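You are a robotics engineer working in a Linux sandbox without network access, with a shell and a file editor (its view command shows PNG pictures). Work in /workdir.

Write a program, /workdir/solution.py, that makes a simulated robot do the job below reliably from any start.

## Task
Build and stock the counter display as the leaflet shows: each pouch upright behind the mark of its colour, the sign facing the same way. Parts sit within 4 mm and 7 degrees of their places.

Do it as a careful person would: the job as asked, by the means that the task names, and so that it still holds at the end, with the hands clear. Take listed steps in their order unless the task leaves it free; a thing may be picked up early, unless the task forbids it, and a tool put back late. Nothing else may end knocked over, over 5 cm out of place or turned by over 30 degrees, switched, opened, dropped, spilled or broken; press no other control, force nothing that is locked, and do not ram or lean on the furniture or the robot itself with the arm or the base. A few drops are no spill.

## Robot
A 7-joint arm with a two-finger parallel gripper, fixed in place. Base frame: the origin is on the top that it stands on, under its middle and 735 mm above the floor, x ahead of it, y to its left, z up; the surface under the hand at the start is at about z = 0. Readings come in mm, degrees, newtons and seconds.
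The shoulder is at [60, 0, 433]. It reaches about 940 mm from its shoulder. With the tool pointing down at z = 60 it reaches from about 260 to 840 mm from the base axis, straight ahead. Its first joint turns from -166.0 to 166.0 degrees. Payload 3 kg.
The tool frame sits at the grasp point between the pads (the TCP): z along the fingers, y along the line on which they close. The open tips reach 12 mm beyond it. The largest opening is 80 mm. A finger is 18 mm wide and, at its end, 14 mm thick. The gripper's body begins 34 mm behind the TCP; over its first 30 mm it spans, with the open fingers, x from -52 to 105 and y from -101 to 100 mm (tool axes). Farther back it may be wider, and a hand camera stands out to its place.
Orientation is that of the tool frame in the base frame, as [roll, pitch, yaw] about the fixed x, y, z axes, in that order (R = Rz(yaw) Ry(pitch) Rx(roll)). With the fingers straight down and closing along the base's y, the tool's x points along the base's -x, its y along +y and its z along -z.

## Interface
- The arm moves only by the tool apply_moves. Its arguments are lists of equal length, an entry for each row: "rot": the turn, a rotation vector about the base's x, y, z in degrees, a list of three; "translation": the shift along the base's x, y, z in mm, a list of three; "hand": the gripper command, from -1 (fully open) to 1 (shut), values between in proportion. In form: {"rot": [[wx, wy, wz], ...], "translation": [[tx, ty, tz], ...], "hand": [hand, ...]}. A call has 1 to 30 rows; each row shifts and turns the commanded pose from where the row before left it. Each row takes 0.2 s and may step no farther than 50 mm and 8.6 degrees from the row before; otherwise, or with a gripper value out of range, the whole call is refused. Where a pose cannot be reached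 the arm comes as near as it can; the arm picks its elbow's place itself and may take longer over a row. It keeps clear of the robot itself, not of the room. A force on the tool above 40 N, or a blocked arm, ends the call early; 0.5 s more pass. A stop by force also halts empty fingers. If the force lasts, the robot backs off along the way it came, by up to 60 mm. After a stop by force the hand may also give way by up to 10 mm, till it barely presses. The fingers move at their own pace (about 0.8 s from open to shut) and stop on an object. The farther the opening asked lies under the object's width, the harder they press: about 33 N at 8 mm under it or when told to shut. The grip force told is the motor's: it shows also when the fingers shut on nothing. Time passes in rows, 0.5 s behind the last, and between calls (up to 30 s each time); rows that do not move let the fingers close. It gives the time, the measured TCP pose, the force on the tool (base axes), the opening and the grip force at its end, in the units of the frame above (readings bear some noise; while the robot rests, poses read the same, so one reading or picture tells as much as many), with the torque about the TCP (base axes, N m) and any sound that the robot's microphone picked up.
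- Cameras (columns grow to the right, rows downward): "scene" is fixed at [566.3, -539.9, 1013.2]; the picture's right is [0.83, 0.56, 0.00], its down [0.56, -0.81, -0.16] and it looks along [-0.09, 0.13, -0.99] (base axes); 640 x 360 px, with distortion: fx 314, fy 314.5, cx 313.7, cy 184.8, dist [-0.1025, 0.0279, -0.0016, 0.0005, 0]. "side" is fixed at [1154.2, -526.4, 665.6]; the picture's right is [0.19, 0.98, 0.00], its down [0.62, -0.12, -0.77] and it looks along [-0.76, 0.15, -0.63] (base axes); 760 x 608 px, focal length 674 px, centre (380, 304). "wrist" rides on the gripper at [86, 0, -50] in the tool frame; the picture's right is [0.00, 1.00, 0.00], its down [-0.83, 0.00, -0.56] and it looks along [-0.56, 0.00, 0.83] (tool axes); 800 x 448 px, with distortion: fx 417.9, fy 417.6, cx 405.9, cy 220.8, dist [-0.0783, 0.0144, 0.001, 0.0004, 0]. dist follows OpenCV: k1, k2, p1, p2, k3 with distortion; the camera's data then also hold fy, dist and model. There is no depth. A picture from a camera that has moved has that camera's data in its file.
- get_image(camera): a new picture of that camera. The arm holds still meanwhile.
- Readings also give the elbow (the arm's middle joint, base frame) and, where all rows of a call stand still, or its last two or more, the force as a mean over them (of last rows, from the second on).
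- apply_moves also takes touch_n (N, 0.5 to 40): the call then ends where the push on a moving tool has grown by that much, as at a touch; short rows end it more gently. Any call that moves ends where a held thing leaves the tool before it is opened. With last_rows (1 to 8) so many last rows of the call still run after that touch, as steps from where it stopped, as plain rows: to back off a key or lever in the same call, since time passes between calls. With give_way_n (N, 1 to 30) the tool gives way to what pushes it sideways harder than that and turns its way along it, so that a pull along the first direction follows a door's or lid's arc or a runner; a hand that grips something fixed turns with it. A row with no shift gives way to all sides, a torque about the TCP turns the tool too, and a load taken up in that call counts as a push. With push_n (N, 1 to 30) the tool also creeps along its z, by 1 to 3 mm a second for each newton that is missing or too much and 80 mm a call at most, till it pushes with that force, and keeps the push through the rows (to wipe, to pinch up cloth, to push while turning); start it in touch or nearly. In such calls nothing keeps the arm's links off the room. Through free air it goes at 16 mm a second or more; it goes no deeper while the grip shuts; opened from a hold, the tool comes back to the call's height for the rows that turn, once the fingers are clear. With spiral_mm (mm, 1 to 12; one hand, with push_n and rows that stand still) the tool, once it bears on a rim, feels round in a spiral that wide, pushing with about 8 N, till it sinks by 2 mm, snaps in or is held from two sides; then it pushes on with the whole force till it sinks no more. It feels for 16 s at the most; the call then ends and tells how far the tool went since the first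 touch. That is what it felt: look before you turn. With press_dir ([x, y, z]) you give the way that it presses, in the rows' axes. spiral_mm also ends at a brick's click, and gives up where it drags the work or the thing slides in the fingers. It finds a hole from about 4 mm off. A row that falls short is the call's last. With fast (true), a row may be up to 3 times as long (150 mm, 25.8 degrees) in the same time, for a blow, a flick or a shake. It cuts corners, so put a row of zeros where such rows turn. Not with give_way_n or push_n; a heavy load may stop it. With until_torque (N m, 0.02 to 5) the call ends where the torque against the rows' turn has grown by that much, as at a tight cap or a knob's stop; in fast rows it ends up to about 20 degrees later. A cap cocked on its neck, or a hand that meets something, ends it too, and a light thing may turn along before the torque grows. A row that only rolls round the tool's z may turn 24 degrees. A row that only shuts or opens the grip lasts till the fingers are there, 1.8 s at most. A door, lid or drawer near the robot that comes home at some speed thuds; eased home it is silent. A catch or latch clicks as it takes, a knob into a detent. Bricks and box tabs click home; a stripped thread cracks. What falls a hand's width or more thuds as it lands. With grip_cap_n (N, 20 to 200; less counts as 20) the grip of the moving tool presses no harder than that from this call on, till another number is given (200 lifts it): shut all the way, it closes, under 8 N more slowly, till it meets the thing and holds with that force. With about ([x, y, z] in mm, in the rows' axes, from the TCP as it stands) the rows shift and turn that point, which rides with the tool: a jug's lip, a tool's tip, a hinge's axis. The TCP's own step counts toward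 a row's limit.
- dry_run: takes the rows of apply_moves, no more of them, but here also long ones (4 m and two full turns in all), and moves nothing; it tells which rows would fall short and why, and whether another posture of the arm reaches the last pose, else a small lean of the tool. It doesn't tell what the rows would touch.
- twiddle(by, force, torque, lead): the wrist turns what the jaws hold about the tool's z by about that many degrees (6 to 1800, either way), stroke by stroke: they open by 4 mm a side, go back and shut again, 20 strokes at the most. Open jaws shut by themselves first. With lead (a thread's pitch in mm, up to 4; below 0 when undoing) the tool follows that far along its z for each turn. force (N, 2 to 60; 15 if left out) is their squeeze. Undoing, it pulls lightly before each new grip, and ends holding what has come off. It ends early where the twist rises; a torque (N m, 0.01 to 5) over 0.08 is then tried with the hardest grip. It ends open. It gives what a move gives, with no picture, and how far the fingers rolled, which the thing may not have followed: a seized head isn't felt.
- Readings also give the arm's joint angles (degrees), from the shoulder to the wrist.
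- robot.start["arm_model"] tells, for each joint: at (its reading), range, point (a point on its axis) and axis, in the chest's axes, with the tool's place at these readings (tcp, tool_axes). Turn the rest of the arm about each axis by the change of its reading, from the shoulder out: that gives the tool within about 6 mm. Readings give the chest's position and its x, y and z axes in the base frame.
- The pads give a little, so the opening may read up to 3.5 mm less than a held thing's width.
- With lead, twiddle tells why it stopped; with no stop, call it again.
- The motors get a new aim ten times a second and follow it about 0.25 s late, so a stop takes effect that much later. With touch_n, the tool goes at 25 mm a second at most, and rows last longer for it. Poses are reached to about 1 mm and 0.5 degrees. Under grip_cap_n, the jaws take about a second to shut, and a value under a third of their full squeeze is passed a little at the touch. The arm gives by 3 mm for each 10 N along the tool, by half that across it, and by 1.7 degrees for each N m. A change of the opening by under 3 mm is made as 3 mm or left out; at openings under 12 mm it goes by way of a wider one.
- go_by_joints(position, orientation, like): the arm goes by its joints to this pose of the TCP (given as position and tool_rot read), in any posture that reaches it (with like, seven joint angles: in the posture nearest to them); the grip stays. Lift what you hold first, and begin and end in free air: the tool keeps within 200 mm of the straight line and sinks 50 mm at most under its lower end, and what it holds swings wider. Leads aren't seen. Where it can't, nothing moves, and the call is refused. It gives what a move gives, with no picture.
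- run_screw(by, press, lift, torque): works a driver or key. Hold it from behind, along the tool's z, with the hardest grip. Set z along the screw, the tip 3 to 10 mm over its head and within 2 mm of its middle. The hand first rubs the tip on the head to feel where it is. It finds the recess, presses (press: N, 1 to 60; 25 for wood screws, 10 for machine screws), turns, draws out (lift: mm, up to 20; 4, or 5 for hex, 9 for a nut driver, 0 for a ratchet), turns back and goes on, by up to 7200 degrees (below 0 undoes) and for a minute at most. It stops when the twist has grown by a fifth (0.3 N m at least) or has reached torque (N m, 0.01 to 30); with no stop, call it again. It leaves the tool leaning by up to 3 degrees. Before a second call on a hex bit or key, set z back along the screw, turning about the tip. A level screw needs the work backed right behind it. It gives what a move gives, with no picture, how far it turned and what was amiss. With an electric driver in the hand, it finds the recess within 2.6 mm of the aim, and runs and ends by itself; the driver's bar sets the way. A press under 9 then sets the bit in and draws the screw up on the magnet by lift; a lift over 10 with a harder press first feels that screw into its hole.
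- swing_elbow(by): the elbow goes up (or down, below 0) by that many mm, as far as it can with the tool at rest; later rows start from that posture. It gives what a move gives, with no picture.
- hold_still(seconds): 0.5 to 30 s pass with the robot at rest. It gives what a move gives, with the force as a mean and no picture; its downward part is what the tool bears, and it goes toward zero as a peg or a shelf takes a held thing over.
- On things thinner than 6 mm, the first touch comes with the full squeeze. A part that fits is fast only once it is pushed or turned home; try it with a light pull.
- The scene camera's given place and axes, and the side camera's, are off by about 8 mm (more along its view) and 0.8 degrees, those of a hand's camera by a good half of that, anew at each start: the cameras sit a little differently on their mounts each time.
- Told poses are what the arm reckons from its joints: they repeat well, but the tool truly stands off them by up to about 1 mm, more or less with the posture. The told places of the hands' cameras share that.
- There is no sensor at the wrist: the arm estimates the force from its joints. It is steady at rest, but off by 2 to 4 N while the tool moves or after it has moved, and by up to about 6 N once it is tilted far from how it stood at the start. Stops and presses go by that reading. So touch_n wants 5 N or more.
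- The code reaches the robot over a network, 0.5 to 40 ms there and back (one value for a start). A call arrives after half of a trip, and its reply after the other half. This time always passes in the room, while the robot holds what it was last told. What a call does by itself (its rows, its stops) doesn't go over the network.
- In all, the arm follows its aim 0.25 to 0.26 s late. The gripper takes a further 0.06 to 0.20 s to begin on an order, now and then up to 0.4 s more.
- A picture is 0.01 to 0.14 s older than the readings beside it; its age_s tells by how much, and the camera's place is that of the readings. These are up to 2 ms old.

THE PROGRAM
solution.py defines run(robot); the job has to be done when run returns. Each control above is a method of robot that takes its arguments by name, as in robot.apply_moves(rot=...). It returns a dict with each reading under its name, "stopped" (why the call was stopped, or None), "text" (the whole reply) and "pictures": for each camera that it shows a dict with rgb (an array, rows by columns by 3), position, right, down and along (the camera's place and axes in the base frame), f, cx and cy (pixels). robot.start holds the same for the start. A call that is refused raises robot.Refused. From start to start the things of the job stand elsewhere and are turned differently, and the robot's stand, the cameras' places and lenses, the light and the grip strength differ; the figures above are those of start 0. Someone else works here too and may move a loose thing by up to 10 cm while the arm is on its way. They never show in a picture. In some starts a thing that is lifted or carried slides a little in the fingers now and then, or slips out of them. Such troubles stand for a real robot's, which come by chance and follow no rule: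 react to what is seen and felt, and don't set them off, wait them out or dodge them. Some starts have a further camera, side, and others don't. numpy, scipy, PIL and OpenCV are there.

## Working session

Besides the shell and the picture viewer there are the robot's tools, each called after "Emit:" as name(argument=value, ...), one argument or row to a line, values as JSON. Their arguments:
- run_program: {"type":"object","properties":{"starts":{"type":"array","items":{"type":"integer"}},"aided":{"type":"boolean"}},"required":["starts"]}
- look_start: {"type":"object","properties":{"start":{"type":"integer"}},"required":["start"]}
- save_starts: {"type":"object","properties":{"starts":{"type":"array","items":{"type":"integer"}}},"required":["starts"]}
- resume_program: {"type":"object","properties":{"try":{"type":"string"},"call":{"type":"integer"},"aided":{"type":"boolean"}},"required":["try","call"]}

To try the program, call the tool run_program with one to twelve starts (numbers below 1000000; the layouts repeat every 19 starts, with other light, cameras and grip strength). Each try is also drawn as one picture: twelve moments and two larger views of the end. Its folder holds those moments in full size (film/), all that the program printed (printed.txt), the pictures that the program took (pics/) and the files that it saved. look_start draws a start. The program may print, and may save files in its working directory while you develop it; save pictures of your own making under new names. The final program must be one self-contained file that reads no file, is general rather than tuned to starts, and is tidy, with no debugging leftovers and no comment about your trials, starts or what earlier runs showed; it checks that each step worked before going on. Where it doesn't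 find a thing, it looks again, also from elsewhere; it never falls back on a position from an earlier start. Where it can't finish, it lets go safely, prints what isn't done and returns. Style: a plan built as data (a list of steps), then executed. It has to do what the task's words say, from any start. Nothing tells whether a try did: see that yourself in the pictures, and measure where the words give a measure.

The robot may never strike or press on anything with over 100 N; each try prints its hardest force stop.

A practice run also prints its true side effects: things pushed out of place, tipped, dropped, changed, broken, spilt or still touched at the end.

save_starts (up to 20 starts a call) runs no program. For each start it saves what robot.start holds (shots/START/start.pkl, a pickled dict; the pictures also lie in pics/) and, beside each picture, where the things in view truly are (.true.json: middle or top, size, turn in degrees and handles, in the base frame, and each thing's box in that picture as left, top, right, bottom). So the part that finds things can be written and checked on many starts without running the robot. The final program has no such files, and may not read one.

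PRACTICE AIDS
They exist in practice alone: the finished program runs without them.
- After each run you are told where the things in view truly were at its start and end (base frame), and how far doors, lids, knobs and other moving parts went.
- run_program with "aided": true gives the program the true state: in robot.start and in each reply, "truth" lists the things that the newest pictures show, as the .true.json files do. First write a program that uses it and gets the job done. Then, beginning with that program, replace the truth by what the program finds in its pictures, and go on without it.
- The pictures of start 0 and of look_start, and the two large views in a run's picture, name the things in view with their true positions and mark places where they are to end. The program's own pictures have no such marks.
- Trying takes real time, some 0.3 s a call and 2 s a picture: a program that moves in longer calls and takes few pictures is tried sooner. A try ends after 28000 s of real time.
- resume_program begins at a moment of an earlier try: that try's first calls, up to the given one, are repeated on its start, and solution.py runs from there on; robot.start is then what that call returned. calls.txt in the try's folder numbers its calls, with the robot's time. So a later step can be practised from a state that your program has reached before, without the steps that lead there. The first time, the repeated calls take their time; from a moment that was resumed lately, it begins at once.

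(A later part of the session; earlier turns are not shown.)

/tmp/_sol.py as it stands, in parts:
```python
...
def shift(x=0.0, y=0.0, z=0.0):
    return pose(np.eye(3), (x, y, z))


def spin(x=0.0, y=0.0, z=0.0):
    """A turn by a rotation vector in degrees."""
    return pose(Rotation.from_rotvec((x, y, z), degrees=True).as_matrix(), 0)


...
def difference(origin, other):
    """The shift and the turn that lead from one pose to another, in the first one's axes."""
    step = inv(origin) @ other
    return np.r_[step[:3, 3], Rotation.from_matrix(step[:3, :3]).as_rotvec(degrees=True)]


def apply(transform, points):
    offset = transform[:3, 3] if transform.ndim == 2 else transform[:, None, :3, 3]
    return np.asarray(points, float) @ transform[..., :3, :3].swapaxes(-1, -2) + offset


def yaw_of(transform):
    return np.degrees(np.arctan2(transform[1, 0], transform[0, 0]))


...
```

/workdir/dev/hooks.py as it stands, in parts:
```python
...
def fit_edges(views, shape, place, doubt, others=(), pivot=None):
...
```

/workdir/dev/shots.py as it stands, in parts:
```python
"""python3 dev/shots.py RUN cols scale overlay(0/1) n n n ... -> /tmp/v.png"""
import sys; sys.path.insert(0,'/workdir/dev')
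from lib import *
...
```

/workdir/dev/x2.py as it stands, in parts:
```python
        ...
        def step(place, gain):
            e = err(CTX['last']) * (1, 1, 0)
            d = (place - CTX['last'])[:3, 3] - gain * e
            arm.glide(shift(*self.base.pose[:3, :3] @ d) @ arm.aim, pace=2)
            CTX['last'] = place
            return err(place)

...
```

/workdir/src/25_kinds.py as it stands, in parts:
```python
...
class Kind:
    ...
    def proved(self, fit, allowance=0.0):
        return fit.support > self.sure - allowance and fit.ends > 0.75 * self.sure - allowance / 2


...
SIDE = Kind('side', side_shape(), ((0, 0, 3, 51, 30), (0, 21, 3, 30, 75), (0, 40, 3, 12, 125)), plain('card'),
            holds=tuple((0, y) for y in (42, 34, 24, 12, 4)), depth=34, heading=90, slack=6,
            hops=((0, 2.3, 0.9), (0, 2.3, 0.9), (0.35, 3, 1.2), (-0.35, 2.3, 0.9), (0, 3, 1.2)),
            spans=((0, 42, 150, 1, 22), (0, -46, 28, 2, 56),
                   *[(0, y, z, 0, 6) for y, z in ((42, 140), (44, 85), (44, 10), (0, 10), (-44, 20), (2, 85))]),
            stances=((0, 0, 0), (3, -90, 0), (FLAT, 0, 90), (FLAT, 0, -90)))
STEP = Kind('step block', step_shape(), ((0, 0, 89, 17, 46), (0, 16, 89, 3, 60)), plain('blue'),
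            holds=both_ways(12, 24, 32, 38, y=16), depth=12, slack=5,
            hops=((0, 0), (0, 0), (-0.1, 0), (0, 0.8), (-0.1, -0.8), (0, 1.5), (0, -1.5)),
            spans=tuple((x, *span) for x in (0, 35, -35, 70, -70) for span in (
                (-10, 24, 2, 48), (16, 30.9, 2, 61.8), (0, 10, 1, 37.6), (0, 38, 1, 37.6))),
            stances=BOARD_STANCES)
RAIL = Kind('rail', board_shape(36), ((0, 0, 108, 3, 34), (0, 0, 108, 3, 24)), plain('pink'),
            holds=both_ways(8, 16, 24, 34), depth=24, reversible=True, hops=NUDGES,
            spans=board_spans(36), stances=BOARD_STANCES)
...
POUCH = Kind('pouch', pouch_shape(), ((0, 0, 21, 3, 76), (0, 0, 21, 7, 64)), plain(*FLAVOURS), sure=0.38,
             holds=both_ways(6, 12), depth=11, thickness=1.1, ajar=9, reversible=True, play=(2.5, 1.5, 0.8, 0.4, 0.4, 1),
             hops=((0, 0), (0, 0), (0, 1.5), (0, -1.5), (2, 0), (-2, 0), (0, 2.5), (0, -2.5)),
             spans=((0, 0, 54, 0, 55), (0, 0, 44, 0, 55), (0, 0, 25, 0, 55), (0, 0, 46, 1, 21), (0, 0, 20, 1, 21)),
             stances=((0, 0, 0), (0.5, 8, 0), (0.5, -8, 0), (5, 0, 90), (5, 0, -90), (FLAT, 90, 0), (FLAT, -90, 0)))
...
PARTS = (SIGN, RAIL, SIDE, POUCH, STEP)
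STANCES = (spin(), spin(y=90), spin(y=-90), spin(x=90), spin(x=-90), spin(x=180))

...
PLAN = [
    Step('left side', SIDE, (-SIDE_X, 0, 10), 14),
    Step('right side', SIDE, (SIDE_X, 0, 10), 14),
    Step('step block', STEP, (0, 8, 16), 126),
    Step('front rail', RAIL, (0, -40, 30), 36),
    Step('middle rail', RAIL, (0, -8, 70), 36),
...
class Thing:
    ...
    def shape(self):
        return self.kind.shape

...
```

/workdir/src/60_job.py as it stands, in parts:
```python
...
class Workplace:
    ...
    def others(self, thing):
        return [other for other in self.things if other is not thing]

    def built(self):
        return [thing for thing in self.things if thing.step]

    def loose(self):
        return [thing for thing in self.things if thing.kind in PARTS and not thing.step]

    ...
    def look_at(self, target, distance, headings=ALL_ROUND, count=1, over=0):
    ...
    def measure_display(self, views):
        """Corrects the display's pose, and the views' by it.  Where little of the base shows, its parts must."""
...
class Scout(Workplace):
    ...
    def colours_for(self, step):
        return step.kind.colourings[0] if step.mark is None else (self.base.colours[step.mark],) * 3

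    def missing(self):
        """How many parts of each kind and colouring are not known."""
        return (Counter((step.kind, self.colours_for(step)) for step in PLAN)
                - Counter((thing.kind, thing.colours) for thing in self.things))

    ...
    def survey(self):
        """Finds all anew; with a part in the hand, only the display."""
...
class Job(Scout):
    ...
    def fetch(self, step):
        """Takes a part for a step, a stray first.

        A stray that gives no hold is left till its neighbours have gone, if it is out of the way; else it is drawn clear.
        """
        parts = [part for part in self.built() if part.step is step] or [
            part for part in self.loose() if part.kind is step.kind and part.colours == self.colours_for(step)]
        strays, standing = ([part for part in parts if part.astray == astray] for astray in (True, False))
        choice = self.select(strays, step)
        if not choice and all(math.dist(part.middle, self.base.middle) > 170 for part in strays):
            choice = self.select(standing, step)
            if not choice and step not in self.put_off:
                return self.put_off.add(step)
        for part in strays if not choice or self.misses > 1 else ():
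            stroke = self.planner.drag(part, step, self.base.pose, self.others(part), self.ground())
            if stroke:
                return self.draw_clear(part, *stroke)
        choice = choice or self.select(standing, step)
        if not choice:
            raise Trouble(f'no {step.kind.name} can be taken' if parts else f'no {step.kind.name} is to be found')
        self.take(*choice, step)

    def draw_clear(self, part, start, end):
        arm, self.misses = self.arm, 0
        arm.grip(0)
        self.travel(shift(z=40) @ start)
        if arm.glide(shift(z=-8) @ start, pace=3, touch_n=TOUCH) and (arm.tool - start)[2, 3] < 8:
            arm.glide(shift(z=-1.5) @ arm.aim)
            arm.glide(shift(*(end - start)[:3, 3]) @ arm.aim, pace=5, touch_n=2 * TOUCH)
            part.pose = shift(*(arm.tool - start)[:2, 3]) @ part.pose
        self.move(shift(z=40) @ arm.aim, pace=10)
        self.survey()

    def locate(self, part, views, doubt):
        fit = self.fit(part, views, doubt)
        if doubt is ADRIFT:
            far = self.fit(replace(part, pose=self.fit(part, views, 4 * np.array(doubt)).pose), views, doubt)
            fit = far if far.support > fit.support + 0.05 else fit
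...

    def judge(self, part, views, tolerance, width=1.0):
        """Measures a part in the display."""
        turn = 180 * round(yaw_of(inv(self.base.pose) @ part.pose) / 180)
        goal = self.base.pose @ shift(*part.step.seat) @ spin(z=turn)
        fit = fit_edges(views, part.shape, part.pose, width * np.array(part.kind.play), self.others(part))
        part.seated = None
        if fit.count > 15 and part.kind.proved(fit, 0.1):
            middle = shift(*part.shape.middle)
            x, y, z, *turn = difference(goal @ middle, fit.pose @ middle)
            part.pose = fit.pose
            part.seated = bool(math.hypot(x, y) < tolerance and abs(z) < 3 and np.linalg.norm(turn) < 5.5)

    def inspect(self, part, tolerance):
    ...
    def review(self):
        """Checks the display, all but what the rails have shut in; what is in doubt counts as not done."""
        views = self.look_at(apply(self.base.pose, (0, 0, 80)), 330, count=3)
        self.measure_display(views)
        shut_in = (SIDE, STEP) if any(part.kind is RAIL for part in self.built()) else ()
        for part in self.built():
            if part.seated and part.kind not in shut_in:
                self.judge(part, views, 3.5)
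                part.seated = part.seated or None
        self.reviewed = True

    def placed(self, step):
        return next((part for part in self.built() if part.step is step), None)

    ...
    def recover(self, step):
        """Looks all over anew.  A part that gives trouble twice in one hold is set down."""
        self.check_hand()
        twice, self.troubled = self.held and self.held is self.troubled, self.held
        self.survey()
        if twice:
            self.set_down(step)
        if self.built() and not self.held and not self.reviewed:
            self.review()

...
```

```bash
cd /workdir; cat src/30_arm.py src/50_finding.py
```

```text
# ---------------------------------------------------------------- the arm

class Trouble(Exception):
    """Something went otherwise than planned; the step is begun anew."""


class Kinematics:
    """The arm's chain, for choosing postures with the elbow up and the joints off their stops."""

    def __init__(self, start):
        model = start['arm_model']
        axes, origin = np.array(start['chest axes'], float).T, np.array(start['chest position'], float)
        self.at = np.array(model['at'], float)
        self.low, self.high = np.array(model['range'], float).T
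        self.points = np.array(model['point']) @ axes.T + origin
        self.axes = np.array([unit(axes @ axis) for axis in model['axis']])
        self.tool = pose(axes @ np.array(model['tool_axes']).T, axes @ model['tcp'] + origin)
        self.shoulder = self.points[0]

    def bearing(self, places):
        away = np.asarray(places)[..., :2] - self.shoulder[:2]
        return np.degrees(np.arctan2(away[..., 1], away[..., 0]))

    def forward(self, joints):
        """Tool poses, and each joint's point and axis, for rows of joint angles."""
        chain = np.tile(np.eye(4), (len(joints), 1, 1))
        points, axes = [], []
        for point, axis, angle in zip(self.points, self.axes, np.radians(joints - self.at).T):
            points.append(chain[:, :3, :3] @ point + chain[:, :3, 3])
            axes.append(chain[:, :3, :3] @ axis)
            twist = np.zeros((4, 4))
            twist[:3, :3], twist[:3, 3] = np.cross(np.eye(3), axis), np.cross(point, axis)
            chain = chain @ (np.eye(4) + np.multiply.outer(np.sin(angle), twist)
                             + np.multiply.outer(1 - np.cos(angle), twist @ twist))
        return chain @ self.tool, np.stack(points, 1), np.stack(axes, 1)

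    def solve(self, poses, seeds=None):
        """Joint angles for each tool pose, and how strained each posture is (inf if out of reach)."""
        poses = np.asarray(poses)
        if seeds is not None:
            return self.descend(poses, np.array(seeds, float))
        bearing = self.bearing(poses[:, :3, 3])
        heading = np.degrees(np.arctan2(poses[:, 1, 1], poses[:, 0, 1])) - 90
        middle = (self.low[6] + self.high[6]) / 2
        seeds = np.tile([0., 25, 0, 115, 0, 40, 0], (len(poses), 1))
        seeds[:, 0], seeds[:, 6] = bearing, middle + wrap(bearing - heading - middle)
        joints, strain = self.descend(poses, seeds.copy())
        hard = np.flatnonzero((strain > 5) & (joints[:, 3] > 100))
        for swing in (-30, 30) if len(hard) else ():
            other, other_strain = self.descend(poses[hard], seeds[hard] + [-swing, 0, swing, 0, 0, 0, 0])
            better = other_strain < strain[hard]
            joints[hard[better]], strain[hard[better]] = other[better], other_strain[better]
        return joints, strain

    def descend(self, poses, joints):
        upright = np.array([0, 0, 1, 0, 0, 0, 0])
        margin = np.array([12, 12, 12, 6, 12, 8, 14])
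        for count in range(28):
            tools, points, axes = self.forward(joints)
            turn = Rotation.from_matrix(poses[:, :3, :3] @ tools[:, :3, :3].transpose(0, 2, 1)).as_rotvec()
            error = np.hstack([poses[:, :3, 3] - tools[:, :3, 3], 300 * turn])
            jacobian = np.radians(np.concatenate([np.cross(axes, tools[:, None, :3, 3] - points), 300 * axes], 2))
            over = joints - np.clip(joints, self.low + margin, self.high - margin)
            ease = 0.01 if count < 23 else 0.0
            damping = 0.02 + ease * (60 * (over != 0) + upright)
            normal = jacobian @ jacobian.transpose(0, 2, 1) + damping[:, :, None] * np.eye(7)
            pull = (jacobian @ error[:, :, None])[:, :, 0] - ease * (60 * over + upright * joints)
            step = np.linalg.solve(normal, pull[:, :, None])[:, :, 0]
            joints += step * np.minimum(1, 20 / (np.abs(step).max(1, keepdims=True) + 1e-9))
        slack = np.minimum(joints - self.low, self.high - joints)
        out = np.radians(self.bearing(poses[:, :3, 3]))
        elbow = points[:, 3] - self.shoulder
        aside = np.abs(elbow[:, 1] * np.cos(out) - elbow[:, 0] * np.sin(out))
        behind = np.maximum(0, -elbow[:, 0] * np.cos(out) - elbow[:, 1] * np.sin(out))
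        strain = (aside / 80) ** 2 + (behind / 70) ** 2 + (np.maximum(0, 55 - joints[:, 3]) / 10) ** 2
        strain += (np.maximum(0, np.abs(joints[:, 4]) - 55) / 30) ** 2
        strain += 6 * (np.maximum(0, 1 - slack / (2 * margin)) ** 2).sum(1)
        reached = (np.linalg.norm(error, axis=1) < 0.5) & (slack.min(1) > 1.5) & (joints[:, 3] > 32)
        natural = (aside < 160) & (behind < 130) & (np.abs(joints[:, 4]) < 115)
        return joints, np.where(reached & natural, strain, np.inf)


def between(start, end, share):
    turn = Rotation.from_matrix(end[:3, :3] @ start[:3, :3].T).as_rotvec() * share
    return pose(Rotation.from_rotvec(turn).as_matrix() @ start[:3, :3], start[:3, 3] + share * (end - start)[:3, 3])


def gap(start, end):
    """The distance and the angle between two poses."""
    step = difference(start, end)
    return np.linalg.norm(step[:3]), np.linalg.norm(step[3:])


class Arm:
    """The robot's controls, with the commanded pose (aim) and the measured one (tool) kept up to date."""

    def __init__(self, robot):
        self.robot = robot
        self.kinematics = Kinematics(robot.start)
        self.note(robot.start)
        self.aim = self.tool
        self.asked_opening = min(self.opening, 80.0)
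        self.told_mount = inv(self.tool) @ View(robot.start['pictures']['wrist']).told
        self.mount = np.eye(4)
        self.counter_tint = None

    def note(self, reading):
        self.reading = reading
        self.tool = pose(Rotation.from_euler('xyz', reading['tool_rot'], degrees=True).as_matrix(), reading['position'])
        self.joints = np.array(reading['joint angles'], float)
        self.opening = reading['opening']
        stopped = reading['stopped'] or ('a pose is out of reach' if 'out of reach' in reading['text'] else None)
        if stopped:
            self.aim = self.tool
        return stopped

    def arrival(self):
        """None if the tool has come to its aim."""
        length, angle = gap(self.aim, self.tool)
        return None if length < 6 and angle < 4 else 'the arm fell short'

    def glide(self, *goals, pace=30.0, **options):
        """Straight moves through the goals at pace mm a row.  Returns why they were stopped, or None."""
        rows = []
        for goal in goals:
            length, angle = gap(self.aim, goal)
            count = max(1, math.ceil(length / pace), math.ceil(angle / min(8.0, pace / 2)))
            turn = Rotation.from_matrix(goal[:3, :3] @ self.aim[:3, :3].T).as_rotvec(degrees=True)
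            rows += [((turn / count).tolist(), ((goal - self.aim)[:3, 3] / count).tolist())] * count
            self.aim = goal
        for first in range(0, len(rows), 30):
            turns, shifts = map(list, zip(*rows[first:first + 30]))
            hand = [1 - self.asked_opening / 40] * len(turns)
            stopped = self.note(self.robot.apply_moves(rot=turns, translation=shifts, hand=hand, **options))
            if stopped:
                return stopped
        return self.arrival()

    def swing(self, goal, joints, splits=2):
        """A move by joints to a chosen posture, in parts if need be.  Returns why it was stopped, or None."""
        angles = Rotation.from_matrix(goal[:3, :3]).as_euler('xyz', degrees=True)
        try:
            reading = self.robot.go_by_joints(position=goal[:3, 3].tolist(), orientation=angles.tolist(),
                                              like=joints.tolist())
        except self.robot.Refused as refusal:
            halfway = (self.joints + joints) / 2
            via = self.kinematics.forward(halfway[None])[0][0]
            via[2, 3] = max(via[2, 3], min(self.aim[2, 3], goal[2, 3]))
            if not splits:
                return str(refusal)
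            return self.swing(via, halfway, splits - 1) or self.swing(goal, joints, splits - 1)
        self.aim = goal
        return self.note(reading) or self.arrival()

    def trim(self, goal, lead=(0, 0, 0), keen=(0, 0, 0)):
        """Brings a point in the tool's frame to its place at the goal, most exactly in the direction keen.

        The joints move in small jerks, so that may take some tries; they stick too much for a finer turn.
        It gives up where something holds the tool back.
        """
        for _ in range(12):
            miss = apply(goal, lead) - apply(self.tool, lead)
            if gap(self.tool, goal)[1] > 0.6:
                stopped = self.glide(goal @ inv(self.tool) @ self.aim)
            elif np.linalg.norm(miss * (1, 1, 0.6)) > 0.7 or abs(miss @ keen) > 0.2:
                stopped = self.glide(shift(*0.6 * miss) @ self.aim)
            else:
                return
            if stopped or gap(self.aim, self.tool)[0] > 3.5:
                return

    def grip(self, opening):
        self.asked_opening = float(opening)
        return self.glide(self.aim)

    def rest(self, seconds=0.5):
        self.note(self.robot.hold_still(seconds=seconds))

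    def look(self):
        """A picture from the hand camera, taken at rest.  Its place is reckoned from the tool's, so the two agree."""
        self.rest()
        view = View(self.robot.get_image(camera='wrist')['pictures']['wrist'])
        view.told = pose(view.told[:3, :3], apply(self.tool, self.told_mount[:3, 3]))
        view.eye = view.told @ self.mount
        view.tool, view.opening, view.counter_tint = self.tool, self.opening, self.counter_tint
        return view

    def overview(self):
        return View(self.robot.get_image(camera='scene')['pictures']['scene'])


# ---------------------------------------------------------------- finding things by their colours

@lru_cache(maxsize=None)
def stencils(patch, cell):
    """For each turn, weights on the grid that add up a patch and take away a ring round it."""
    x, y, length, width, _ = patch
    reach = cell * math.ceil((math.hypot(abs(x) + length, abs(y) + width) + 16) / cell)
    cells = np.arange(-reach, reach + 1, cell)
    grid = np.stack(np.meshgrid(cells, cells, [0.0]), -1)[:, :, 0]
    result = []
    for yaw in range(0, 360, cell):
        local = apply(spin(z=-yaw), grid)
        outside = np.maximum(np.abs(local[..., 0] - x) - length, np.abs(local[..., 1] - y) - width)
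        core, ring = np.clip(0.5 - outside / cell, 0, 1), np.clip(2 - np.abs(outside - 10) / cell, 0, 1)
        result.append((core / core.sum() - ring / ring.sum()).astype(np.float32))
    return result


def plane_grid(centre, radius, cell, height=0.0):
    cells = np.arange(-radius, radius + 1, cell)
    return np.stack(np.meshgrid(cells + centre[0], cells + centre[1], [height]), -1)[:, :, 0]


def coloured(views, colour, grid, others=()):
    """For each view, how well each point of a grid shows a colour (0 if it is hidden), and whether it is in sight."""
    seen = np.array([view.open_to(grid.reshape(-1, 3), None, others).reshape(grid.shape[:2]) for view in views])
    return np.array([sample(view.likeness(colour), view.project(grid)).clip(0) for view in views]) * seen, seen


def guesses(views, kind, centre, radius, cell, others=()):
    """Upright things whose coloured patches show at the same place in all the views: (score, thing), best first."""
    grid = plane_grid(centre, radius, cell, kind.floor)

    @lru_cache(maxsize=None)
    def response(patch, colour):
        values, seen = coloured(views, colour, grid + (0, 0, patch[4]), others)
        plane = np.exp((np.log(values + 0.08) * seen).sum(0) / seen.sum(0).clip(1)) * (seen.sum(0) >= min(2, len(views)))
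        return np.array([cv2.filter2D(plane.astype(np.float32), -1, stencil) for stencil in stencils(patch, cell)])

    found = []
    for colours in kind.colourings:
        scores = np.mean([response(patch, colour) for patch, colour in zip(kind.patches, colours)], 0)
        scores = scores[:180 // cell] if kind.reversible else scores
        for _ in range(10):
            turn, row, column = np.unravel_index(scores.argmax(), scores.shape)
            if scores[turn, row, column] < 0.15:
                break
            found.append((scores[turn, row, column], Thing(kind, shift(*grid[row, column]) @ spin(z=cell * turn), colours)))
            near = (turn + np.arange(-60 // cell, 60 // cell + 1)) % len(scores)
            spot = np.abs(apply(inv(found[-1][1].pose), grid)[..., :2] - kind.shape.middle[:2]) < kind.shape.half[:2] + 12
            scores[(near[:, None], *np.nonzero(spot.all(2)))] = 0
    return sorted(found, key=lambda guess: -guess[0])


def facing(views, sign, others):
    """The sign's pose with its print on its front, or None if neither face shows enough."""
    votes = []
    for view in views:
        slant = unit(view.eye[:3, 3] - sign.middle) @ sign.pose[:3, 1]
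        points = apply(sign.pose, box(np.arange(-90, 90, 1.5), (math.copysign(3, slant),), np.arange(38, 60, 1.5)))
        points = points[view.open_to(points, None, others)]
        if abs(slant) > 0.18 and len(points) > 1000:
            red, green, _ = sample(view.smooth, view.project(points)[None])[0].clip(0).T + 8
            printed = np.ptp(np.percentile(np.log(green / red), (10, 90))) > 0.12
            votes.append(-slant if printed else slant)
    return sign.pose @ spin(z=0 if sum(votes) > 0 else 180) if votes else None


def identify(views, kind, centre, known, wanted):
    """The standing parts of a kind, other than the known ones, whose colours and edges the views show."""
    fits = []
    inside = [guess for guess in guesses(views, kind, centre, 300, 3, known) if math.dist(guess[1].middle, centre) < 250]
    for score, guess in inside[:wanted + 12]:
        if not any(guess.overlaps(other) for other in known):
            fit = fit_edges(views, kind.shape, guess.pose, (4, 4, 0.6, 0.3, 0.3, 3), known, kind.axes)
            if fit.good(kind.sure - 0.1):
                fits.append((fit.support + fit.ends + score, replace(guess, pose=fit.pose)))
    found = []
    for _, thing in sorted(fits, key=lambda fit: -fit[0]):
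        if len(found) < wanted and not any(thing.overlaps(other) for other in known + found):
            found.append(thing)
    return found


def leaflet_in(views, centre, known):
    """The leaflet faces the work: printed paper in nearly all views, with the counter showing round its foot."""
    @lru_cache(maxsize=None)
    def shown(colour, height, quantile):
        values, seen = coloured(views, colour, plane_grid(centre, 700, 10, height))
        rank = np.rint((seen.sum(0) - 1).clip(0) * quantile).astype(int)
        return np.where(seen.any(0), np.take_along_axis(np.sort(values + 2 * ~seen, 0), rank[None], 0)[0], 0.1)

    across = np.linspace(-200, 200, 21)
    tests = [('counter', 0, 0.85, box(across, (-14,), (0,)))]
    tests += [('counter', 0, 0.85, box((x, 1.08 * x), (-5, 10, 25), (0,))) for x in (-222, 222)]
    tests += [('paper', z, 0.3, box(across, (0.7 * z,), (0,))) for z in (6, 45, 90)]
    tests += [('pink', z, 0.6, box(across, (0.7 * z,), (0,))) for z in (45, 125)]
    bearings, distances, turns = box(np.arange(0, 360, 2.5), range(130, 400, 10), range(-39, 40, 3)).T
    poses = shift(*centre[:2]) @ nudges(5, bearings) @ nudges(1, distances) @ nudges(5, turns)
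    scores = 0
    for *test, points in tests:
        columns, rows = np.rint((apply(poses, points) - centre)[..., :2] / 10 + 70).astype(int).T
        scores = scores + np.log(0.03 + shown(*test)[rows, columns].mean(0))
    fit = fit_edges(views, leaflet_shape(0), poses[scores.argmax()], (20, 7, 0.5, 0.5, 0.5, 3), known, np.eye(4))
    return Thing(LEAFLET, fit.pose) if scores.max() > -7.5 and fit.good(0.45) else None


def next_lead(hints, visited):
    """The place most worth a look, from hints (worth, place) and the places looked at already."""
    worth, places = (np.array(column, float) for column in zip(*hints))
    for place in visited:
        worth *= 1 - 0.8 * np.exp(-(np.linalg.norm((places - place)[:, :2], axis=1) / 150) ** 2)
    near = np.linalg.norm(places - places[worth.argmax()], axis=1) < 200
    return np.average(places[near], axis=0, weights=worth[near] ** 3)


def ring(centre, radius):
    return [centre + apply(spin(z=angle), (radius, 0, 0)) for angle in range(0, 360, 60)]


def counter_edges(view, centre, inside):
    """The counter's edges, as frames whose x points out: long straight steps in colour that pass by all inside points."""
    image, offsets, lines = np.log(view.smooth.clip(0) + 8), np.arange(25, 450, 3), []
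    for angle in range(360):
        frame = shift(*centre[:2]) @ spin(z=angle)
        frame = frame @ shift(x=apply(inv(frame), inside)[:, 0].max())
        points = apply(frame, box(offsets, range(-300, 301, 20), (0,))).reshape(len(offsets), -1, 3)
        shades = sample(image, view.project(points))
        low, high = np.quantile(shades[3:] - shades[:-3], (0.3, 0.7), axis=1)
        steps = np.linalg.norm(low.clip(min=0) + high.clip(max=0), axis=1)
        lines.append((steps.max(), angle, frame @ shift(x=offsets[np.argmax(steps > 0.35 * steps.max())])))
    return [frame for step, angle, frame in lines
            if step > 0.06 and step == max(other for other, near, _ in lines if abs(wrap(near - angle)) < 45)]


def counter_tint(views, base):
    """The colour of the counter's top, from just round the base."""
    points = apply(base.pose, np.vstack([np.linspace(*side, 25) for side in outline(box((-130, 130), (-80, 80), (0,))[[0, 1, 3, 2]])]))
    tints = [sample(view.tint, view.project(points)[None])[0, view.open_to(points, None, [base])] for view in views]
    return np.median(np.vstack(tints), axis=0)
```

```bash
cd /workdir; cat > /tmp/e.py <<'EOF'
import sys
sys.path.insert(0,'/workdir/dev'); from ed import *
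sub('60_job.py','''    def judge(self, part, views, tolerance, width=1.0):
        """Measures a part in the display."""
        turn = 180 * round(yaw_of(inv(self.base.pose) @ part.pose) / 180)
        goal = self.base.pose @ shift(*part.step.seat) @ spin(z=turn)
        fit = fit_edges(views, part.shape, part.pose, width * np.array(part.kind.play), self.others(part))
        part.seated = None
        if fit.count > 15 and part.kind.proved(fit, 0.1):
            middle = shift(*part.shape.middle)
            x, y, z, *turn = difference(goal @ middle, fit.pose @ middle)
            part.pose = fit.pose
            part.seated = bool(math.hypot(x, y) < tolerance and abs(z) < 3 and np.linalg.norm(turn) < 5.5)
''','''    def sits(self, part, step, tolerance):
        turned = part.kind.reversible and abs(yaw_of(inv(self.base.pose) @ part.pose)) > 90
        goal, middle = self.base.pose @ shift(*step.seat) @ spin(z=180 * turned), shift(*part.shape.middle)
        x, y, z, *turn = difference(goal @ middle, part.pose @ middle)
        return bool(math.hypot(x, y) < tolerance and abs(z) < 3 and np.linalg.norm(turn) < 5.5)

    def judge(self, part, views, tolerance, width=1.0):
        """Measures a part in the display."""
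        fit = fit_edges(views, part.shape, part.pose, width * np.array(part.kind.play), self.others(part))
        part.seated = None
        if fit.count > 15 and part.kind.proved(fit, 0.1):
            part.pose = fit.pose
            part.seated = self.sits(part, part.step, tolerance)
''')
sub('60_job.py','''        """Checks the display, all but what the rails have shut in; what is in doubt counts as not done."""
        views = self.look_at(apply(self.base.pose, (0, 0, 80)), 330, count=3)
        self.measure_display(views)
        shut_in = (SIDE, STEP) if any(part.kind is RAIL for part in self.built()) else ()
''','''        """Checks the display, all but what later parts have shut in; what is in doubt counts as not done."""
        views = self.look_at(apply(self.base.pose, (0, 0, 80)), 330, count=3)
        self.measure_display(views)
        shut_in = {kind for part in self.built() for kind in SHUTS_IN.get(part.kind, ())}
''')
sub('25_kinds.py','''STANCES = (spin()''','''SHUTS_IN = {RAIL: (SIDE, STEP), POUCH: (RAIL,)}
STANCES = (spin()''')
sub('60_job.py','''        self.survey()
        if twice:
''','''        self.survey()
        for part, place in product(self.loose(), PLAN):
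            if self.suits(part, place) and not self.placed(place) and self.sits(part, place, 3.5):
                part.step, part.seated, part.astray = place, True, False
        if twice:
''')
sub('60_job.py','''        """Looks all over anew.  A part that gives trouble twice in one hold is set down."""''','''        """Looks all over anew.  A stray found in its seat is no stray.  A part that gives trouble twice is set down."""''')
sub('60_job.py','''        parts = [part for part in self.built() if part.step is step] or [
            part for part in self.loose() if part.kind is step.kind and part.colours == self.colours_for(step)]
''','''        parts = [self.placed(step)] if self.placed(step) else [part for part in self.loose() if self.suits(part, step)]
''')
sub('60_job.py','''    def missing(self):
''','''    def suits(self, part, step):
        return part.kind is step.kind and part.colours == self.colours_for(step)

    def missing(self):
''')
EOF
python3 /tmp/e.py && dev/build.sh; cat src/40_planner.py
```

```text
2361 solution.py


# ---------------------------------------------------------------- grasps and paths

PALM = palm_shape()
STAND = Shape([box((-235, 165), (-145, 235), (62, 112)), box((-80, 158), (-90, 90), (100, 520))], spacing=10)


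def cloud_of(things):
    """Points all over the things and the robot's own stand."""
    return np.vstack([STAND.skin] + [apply(thing.pose, thing.shape.skin) for thing in things])


def clearance(shape, place, cloud, enough):
    """The least distance of a shape from the cloud and the counter, up to enough."""
    low, high = shape.corners.min(0) - enough, shape.corners.max(0) + enough
    corners = apply(place, box(*zip(low, high)))
    cloud = cloud[((cloud > corners.min(0)) & (cloud < corners.max(0))).all(1)]
    local = apply(inv(place), cloud)
    local = local[((local > low) & (local < high)).all(1)]
    return min(enough, apply(place, shape.corners)[:, 2].min(), shape.distance(local).min(initial=enough))


def cramp(room):
    """The cost of having little clearance."""
    return max(0, 4.5 - room) / 2 + 4 * max(0, 2 - room)


class Hand:
    """The room taken by the hand, with its fingers at some opening, and by the thing that it holds."""

    def __init__(self, opening, load=None, grip=None):
        self.solids = [(PALM, np.eye(4)), (finger_shape(round(opening)), np.eye(4))]
        if load is not None:
            self.solids.append((load.shape, inv(grip)))

    def room(self, tool, cloud, enough=12.0):
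        return min(clearance(shape, tool @ place, cloud, enough) for shape, place in self.solids)

    def corners(self, tool):
        return np.concatenate([apply(tool @ place, shape.corners) for shape, place in self.solids], -2)

    def lowest(self, tool):
        return self.corners(tool)[..., 2].min(-1)

    def keeps_to(self, tool, target):
        """Whether the hand stays over its work: low down only close to it."""
        corners = self.corners(tool)
        aside = np.linalg.norm(corners[:, :2] - target[:2], axis=1)
        return (aside < np.where(corners[:, 2] > CRUISE - 15, 330, 150 + 0.3 * corners[:, 2])).all()


@dataclass
class Grasp:
    grip: np.ndarray            # the tool in the part's frame, once it is held
    width: float                # the opening then
    ajar: float                 # the opening with which the fingers go round the part
    depth: float                # how far the fingertips go past it
    way: np.ndarray             # the direction from which the hand comes, in the part's frame
    lean: float = 0.0           # how the pads lean against the part as they shut
    cost: float = 0.0
    spare: float = 0.0          # by how much the fingers may stop short
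    seat: np.ndarray = None     # the part in the base's frame as it is let go; None if it is to be set down first

    def pick(self, place, back=0.0):
        return place @ shift(*back * self.way) @ self.grip @ spin(x=self.lean)


@lru_cache(maxsize=None)
def grasps_of(kind):
    """The ways to hold a part by its upper edge, with the pads well on it and the palm clear of it; the best first."""
    pad = np.array([(x, 0, z) for x in np.linspace(-8, 8, 5) for z in np.linspace(-7, 11.5, 12)])
    skin, grasps = kind.shape.skin, []
    for (rank, hold), flip, pitch in product(enumerate(kind.holds), (0, 180), PITCHES):
        column = apply(shift(*hold) @ spin(z=kind.heading), box((-5, 5), (0,), np.arange(30, 170, 0.5)))
        top = column[kind.shape.distance(column) < 0.01, 2].max()
        turn = hand_turn(kind.heading + flip, pitch)
        tip = apply(turn, box((-9, 9), (0,), (12,)))[:, 2].min()
        for lift in np.arange(0, kind.depth - 3.5, 3.5):
            grip = shift(*hold, top - kind.depth + lift - tip) @ turn
            covered = (kind.shape.distance(apply(grip, pad)) < 0.01).mean()
            if covered > 0.2 and PALM.distance(apply(inv(grip), skin)).min() > 4:
                cost = (pitch / 17) ** 2 + 0.08 * rank + 4 * (1 - covered) + 0.06 * lift + 8 * (covered < 0.33)
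                cost += 0.1 * abs(hold[0]) * (kind is POUCH)
                grasps += [Grasp(grip, kind.thickness, kind.ajar, kind.depth, np.array([0, 0, 1.0]), lean,
                                 cost + abs(lean) * (0.6 if kind is POUCH else 1.2)) for lean in LEANS]
    return sorted(grasps, key=lambda grasp: grasp.cost)


def laid(kind, place):
    """A part turned about its middle till its steepest axis is plumb."""
    axis = place[:3, np.abs(place[2, :3]).argmax()]
    turn = np.degrees(np.cross(axis, (0, 0, np.sign(axis[2]))))
    middle = shift(*apply(place, kind.shape.middle))
    return middle @ spin(*turn) @ inv(middle) @ place


def grounded(kind, place):
    return shift(z=-apply(place, kind.shape.hull)[:, 2].min()) @ place


def rests(kind, grips):
    """For each stance, the part's pose over the origin and, for each grip, the cost of setting it down so."""
    for cost, x, y in kind.stances:
        corners = apply(spin(x, y), kind.shape.hull)
        rest = shift(*-apply(spin(x, y), kind.shape.middle)[:2], -corners[:, 2].min()) @ spin(x, y)
        rest = shift(z=12 * (cost == FLAT)) @ rest
        tools = rest @ grips
        pitch, low = 180 - tilt_of(tools), apply(tools, PALM.hull)[..., 2].min(1)
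        yield rest, np.where((pitch < 95) & (low > 7) & (Hand(60).lowest(tools) > 4),
                             cost + (pitch / 55) ** 2 + np.maximum(0, 25 - low) / 8, np.inf)


def pinches_of(thing):
    """The ways to take a fallen part with the fingertips so that it can be set down better; the best first."""
    kind = thing.kind
    span, angle, flip, lean, aside, deep = box(range(len(kind.spans)), range(0, 360, 8), (0, 180), (0, 10, -10, 20, -20),
                                               (0, 5, -5), (0.5, 1.5, 3, 5, 8, 12)).T
    *centre, axis, width = np.array(kind.spans)[span.astype(int)].T
    frames = nudge(np.c_[np.transpose(centre), np.array([(0, 0, 90), (0, 0, 0), (90, 0, 0)])[axis.astype(int)]])
    skew = width * np.abs(np.sin(np.radians(lean)))
    grips = frames @ nudges(4, angle) @ nudges(5, flip) @ nudges(3, lean) @ nudges(0, aside) @ nudges(2, deep + skew / 2 - 12)
    pitch = 180 - tilt_of(thing.pose @ grips)
    chosen = np.flatnonzero((pitch < 50) & (deep + skew < 20) & ((width > 10) | (deep > 7) & (lean == 0)))
    chosen = chosen[Hand(0).lowest(thing.pose @ grips[chosen]) > 0.7]
    costs = (pitch / 28) ** 2 + (lean / 9) ** 2 + 0.08 * np.abs(aside) + 3 / (0.5 + deep)
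    costs += (np.linalg.norm(np.transpose(centre) - kind.shape.middle, axis=1) / 90) ** 2
    costs = costs[chosen] + np.min([cost for _, cost in rests(kind, grips[chosen])], 0)
    for cost, i in sorted(zip(costs, chosen)):
        ajar, near = min(80, width[i] + 16), apply(inv(grips[i]), kind.shape.skin)
        if np.isfinite(cost) and PALM.distance(near).min() > 4 and finger_shape(round(width[i] + 7)).distance(near).min() > 0:
            yield Grasp(grips[i], width[i], ajar, 16 + deep[i], -grips[i][:3, 2], cost=cost, spare=deep[i] + 1)


class Planner:
    def __init__(self, kinematics):
        self.kinematics = kinematics

    def strains(self, tools, withdrawn, cloud):
        """The arm's strain in going to and fro between poses; inf where the wrist comes too close to something."""
        joints, strain = self.kinematics.solve(tools)
        fit = np.flatnonzero(np.isfinite(strain))
        if len(fit):
            wrists = self.kinematics.forward(joints[fit])[1][:, 5]
            room = np.minimum(cKDTree(cloud).query(wrists)[0], wrists[:, 2])
            farther = self.kinematics.solve(np.asarray(withdrawn)[fit], joints[fit])[1]
            strain[fit] = np.where(room > 90, np.maximum(strain[fit], farther), np.inf)
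        return strain

    @staticmethod
    def seatings(grasp, step, base, cloud, least):
        """The ways to set a part that is held so into its seat with the hand clear of the display."""
        hand = Hand(step.kind.ajar - 3.5)
        for turn in (0, 180) if step.kind.reversible else (0,):
            seat = shift(*step.seat) @ spin(z=turn)
            room = hand.room(base @ shift(z=step.drops[-1]) @ seat @ grasp.grip, cloud)
            if room > least:
                drop = next(drop for drop in step.drops if drop == step.drops[-1]
                            or hand.room(base @ shift(z=drop) @ seat @ grasp.grip, cloud) > 2)
                swing = 0.1 + 0.03 * abs(apply(grasp.grip, (0, 0, 7))[0])
                yield replace(grasp, seat=shift(z=drop) @ seat, cost=grasp.cost + swing * drop + cramp(room))

    def seatable(self, grasps, step, base, cloud, least=1.5):
        """Those of the grasps with which the arm can seat the part, with that in their costs."""
        grasps = [seating for grasp in grasps for seating in self.seatings(grasp, step, base, cloud, least)]
        seated = np.array([base @ grasp.seat @ grasp.grip for grasp in grasps])
        strains = self.strains(seated, shift(z=step.entry + 25) @ seated, cloud) if grasps else ()
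        return [replace(grasp, cost=grasp.cost + strain) for grasp, strain in zip(grasps, strains) if np.isfinite(strain)]

    def cheapest(self, grasps, place, cloud, failed, finish=list):
        """The best grasp that the arm reaches with the hand clear, unlike those that failed, or None."""
        grasps, best = iter(grasps), None
        for _ in range(40):
            batch = list(islice(grasps, 150))
            if not batch or best and batch[0].cost > best.cost - 1:
                break
            picks = [grasp.pick(place) for grasp in batch]
            costs = self.strains(picks, [grasp.pick(place, grasp.depth + 18) for grasp in batch], cloud)
            costs += [grasp.cost + sum(6 * (np.linalg.norm(gap(grip, grasp.grip)) < 16) for grip in failed) for grasp in batch]
            for i in np.argsort(costs):
                if costs[i] >= (best.cost - 0.5 if best else np.inf):
                    break
                grasp, hand = batch[i], Hand(batch[i].ajar)
                room = min(hand.room(picks[i], cloud), hand.room(grasp.pick(place, grasp.depth + 18), cloud))
                options = finish([replace(grasp, cost=costs[i] + cramp(room + 3 * (grasp.spare > 0)))]) if room > 0.5 else []
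                best = min(options + [best] * bool(best), key=lambda option: option.cost, default=None)
        return best

    def choose(self, thing, step, base, others, failed=()):
        """The best grasp that serves to take a part and to seat it or, failing that, to stand it up; or None."""
        cloud, grasps = cloud_of(others), grasps_of(thing.kind)
        if thing.astray:
            grasps = (replace(grasp, ajar=grasp.ajar + 7) for grasp in grasps
                      if tilt_of(grasp.pick(thing.pose)) > 85 and Hand(20).lowest(grasp.pick(thing.pose)) > 1)
        best = self.cheapest(grasps, thing.pose, cloud, failed, lambda batch: self.seatable(batch, step, base, cloud))
        return best or self.cheapest(pinches_of(thing), thing.pose, cloud, failed) if thing.astray else best

    def parkings(self, part, grip, opening, base, ground, cloud):
        """Poses on bare counter where the held part can be let go, with their costs, the cheapest first.

        There should be room for it to topple, too.  ground holds points on the counter and how far each is from
        anything but bare counter.
        """
        points, free = ground
        cloud = np.vstack([cloud] + [points[free == 0] + (0, 0, z) for z in (6, 26)])
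        spots = np.flatnonzero((free > 35) & ((points - points[0] + 1) % 30 < 2).all(1))
        crowding = np.maximum(0, 150 - cKDTree(cloud[cloud[:, 2] > 30]).query(points[spots] + (0, 0, 40))[0]) / 40
        crowding += np.maximum(0, 90 - free[spots]) / 20 + np.maximum(0, np.linalg.norm(points[spots], axis=1) - 640) / 40
        crowding += np.linalg.norm(points[spots] - base[:3, 3], axis=1) / 250
        spots, crowding = spots[np.argsort(crowding)[:150]], np.sort(crowding)[:150]
        stances = [(rest, cost[0]) for rest, cost in rests(part.kind, grip[None]) if np.isfinite(cost[0])]
        options = [(shift(*points[spot]) @ spin(z=yaw) @ rest, cost + extra) for rest, cost in stances
                   for spot, extra in zip(spots, crowding) for yaw in range(0, 360, 30)]
        if not options:
            return
        places, costs = map(np.array, zip(*options))
        costs += self.strains(places @ grip, places @ grip @ shift(z=-50), cloud)
        hand, cells = Hand(opening), cKDTree(points)
        fall = places[:, :3, part.shape.half.argmin()] * apply(places, part.shape.hull)[..., 2].max(1, keepdims=True)
        for share in (-0.9, -0.6, -0.3, 0.3, 0.6, 0.9):
            costs += free[cells.query((places[:, :3, 3] + share * fall) * (1, 1, 0))[1]] == 0
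        for cost, i in sorted(zip(costs, range(len(costs)))):
            foot = apply(places[i], part.shape.skin) * (1, 1, 0)
            if np.isfinite(cost) and free[cells.query(foot)[1]].min() > 20 and all(
                    hand.room(places[i] @ grip @ shift(z=-back), cloud) > 6 for back in (0, 50)):
                yield places[i], cost

    def park(self, part, grip, opening, step, base, others, ground):
        """The pose in which to set the held part down so that it is easily taken anew, or None."""
        tried, best = [], (np.inf, None)
        for place, cost in self.parkings(part, grip, opening, base, ground, cloud_of(others)):
            if len(tried) > (7 if best[1] is not None else 24) or cost > best[0] - 3:
                break
            if all(np.linalg.norm(np.multiply(gap(place, other), (1, 3))) > 120 for other in tried):
                tried.append(place)
                sequel = self.choose(replace(part, pose=place, astray=True), step, base, others)
                cost += 100 if sequel is None else sequel.cost + FLAT * (sequel.seat is None)
                best = min(best, (cost, place), key=lambda option: option[0])
        return best[1]

    def strokes(self, thing, way, cloud):
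        """Two tool poses between which the shut fingers can press on a part and move it some way, or None."""
        skin, hand, options = apply(thing.pose, thing.shape.skin), Hand(0), []
        for share in (0.3, 0, 0.6):
            spot = thing.middle + share * unit(way) * ((skin - thing.middle) @ unit(way)).max()
            under = skin[np.linalg.norm((skin - spot)[:, :2], axis=1) < 9]
            options += [(abs(pitch) / 15 + 2 * abs(share - 0.3), shift(*spot[:2], under[:, 2].max()) @ hand_turn(heading, pitch) @ shift(z=-12))
                        for heading in range(0, 360, 20) for pitch in (0, 15, -15, 30, -30) if len(under) > 6]
        starts = np.array([start for _, start in options])
        costs = self.strains(starts, shift(*way) @ starts, cloud) + [cost for cost, _ in options]
        for i in np.argsort(costs)[:np.isfinite(costs).sum()]:
            path = [shift(*share * way) @ starts[i] for share in (0, 0.33, 0.67, 1)] + [shift(z=40) @ starts[i]]
            if all(hand.room(tool, cloud) > 2 for tool in path):
                return starts[i], shift(*way) @ starts[i]
        return None

    @staticmethod
    def slides(thing, others, ground):
        """The shifts over the counter that run a part against nothing, a tray's rim included."""
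        points, free = ground
        cells, counter = cKDTree(points), ConvexHull(points[free > 0, :2]).equations
        skin = apply(thing.pose, thing.shape.skin)
        foot = skin[skin[:, 2] < 8] * (1, 1, 0)

        def hindrance(way):
            moved = replace(thing, pose=shift(*way) @ thing.pose)
            return np.array([max(moved.depths_in(other).max() for other in others),
                             (free[cells.query(foot + way)[1]] == 0).sum(),
                             (counter @ (*moved.middle[:2], 1)).max()])

        limits = np.maximum(hindrance(np.zeros(3)) + (1.5, 0.04 * len(foot), 0), (-2, 0, -35))
        along = thing.pose[:3, thing.shape.half.argmax()]
        for angle in np.arange(0, 360, 15) + math.degrees(math.atan2(along[1], along[0])):
            for length in range(10, 241, 10):
                way = apply(spin(z=angle), (length, 0, 0))
                if (hindrance(way) > limits).any():
                    break
                if length % 30 == 0:
                    yield way

    def drag(self, thing, step, base, others, ground):
        """A stroke that draws a part to where it can be taken or, failing that, to more room; or None."""
        cloud = cloud_of(others)
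        tall = cKDTree(cloud[cloud[:, 2] > 30])
        flat = grounded(thing.kind, laid(thing.kind, thing.pose))
        holds = apply(flat, np.array(thing.kind.spans)[:, :3]) + (0, 0, 50)

        def worth(way):
            return tall.query(holds + way)[0].clip(max=130).mean() - 0.08 * np.linalg.norm(way)

        tried, fallback = [], None
        for way in sorted(self.slides(thing, others, ground), key=worth, reverse=True):
            if len(tried) < 12 and all(math.dist(way, other) > 45 for other in tried):
                tried.append(way)
                stroke = self.strokes(thing, way, cloud)
                if stroke and self.choose(replace(thing, pose=shift(*way) @ flat), step, base, others):
                    return stroke
                fallback = fallback or stroke
        return fallback

    def climb(self, tool, joints, hand, cloud, height):
        """Poses and postures from a pose upward till all that the hand bears is over a height.

        Close to the robot and at the end of its reach, the way slants and the hand leans.
        """
        path = [(tool, joints)]
        changes = list(product((1, 0.4), (0, 25, -25, 45), (0, 7, -7, 14)))
        efforts = [4 * (1 - share) + abs(out) / 40 + abs(lean) / 9 for share, out, lean in changes]
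        while hand.lowest(tool) < height - 1 and len(path) < 16:
            rise = min(45, height - hand.lowest(tool) + 3)
            outward = spin(z=self.kinematics.bearing(tool[:3, 3]))
            options = [shift(*tool[:3, 3]) @ outward @ shift(x=out, z=share * rise) @ spin(y=lean) @ outward.T
                       @ pose(tool[:3, :3], 0) for share, out, lean in changes]
            postures, strain = self.kinematics.solve(options, [joints] * len(options))
            least = min(8, hand.room(tool, cloud) - 0.5)
            best = next(i for i in np.argsort(np.minimum(strain, 1e3) + efforts) if i == 0 or min(
                hand.room(between(tool, options[i], share), cloud) for share in (0.5, 1)) > max(2, least))
            tool, joints = options[best], postures[best]
            path.append((tool, joints))
        return path

    def arch(self, start, goal, hand, cloud, least):
        """The way up from one pose and posture and down to another, so high that a swing between them is clear."""
        for height in np.arange(least, CRUISE + 100, 32):
            up, down = (self.climb(*end, hand, cloud, height) for end in (start, goal))
            tools = self.kinematics.forward(np.linspace(up[-1][1], down[-1][1], 16))[0]
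            if all(hand.room(tool, cloud, 25) >= 25 for tool in tools):
                break
        return up, down[::-1]

    def straight(self, start, goal, joints, hand, cloud):
        """Whether a short straight move keeps the arm at ease and the hand clear."""
        length, angle = gap(start, goal)
        if length > 260 or angle > 50:
            return False
        path = [between(start, goal, share) for share in np.linspace(0, 1, 3 + int(length / 20 + angle / 8))]
        strain = self.kinematics.solve(path, [joints] * len(path))[1]
        rooms = [hand.room(tool, cloud, 20) for tool in path]
        return np.isfinite(strain[1:]).all() and min(rooms) > min(rooms[0], rooms[-1]) - 1

    def vantages(self, target, distance, headings, camera, hand, cloud, count, over):
        """Tool poses over a height that show a point from far apart; the first headings are preferred.

        camera is the pose, in the tool's frame, whose z runs through where the point is to be in the picture.
        """
        tools, costs = [], []
        for (rank, heading), pitch, stretch in product(enumerate(headings), (-8, -20, 4, 16, -32, 28), (1, 1.2, 1.45)):
            turn = hand_turn(heading, pitch)
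            tools.append(shift(*target - apply(turn @ camera, (0, 0, distance * stretch))) @ turn)
            costs.append(0.1 * rank + ((pitch + 8) / 20) ** 2 + 6 * (stretch - 1))
        tools = np.array(tools)
        costs = costs + self.kinematics.solve(tools)[1]
        sights = (tools @ camera)[:, :3, 2]
        chosen = []
        while len(chosen) < count and np.isfinite(costs.min()):
            best = costs.argmin()
            costs[best] = np.inf
            tool = tools[best]
            if hand.lowest(tool) > over and hand.keeps_to(tool, target) and hand.room(tool, cloud, 30) >= 30:
                chosen.append(tool)
                costs += 6 * np.exp(-(np.linalg.norm(sights - sights[best], axis=1) / 0.45) ** 2)
        return chosen
```

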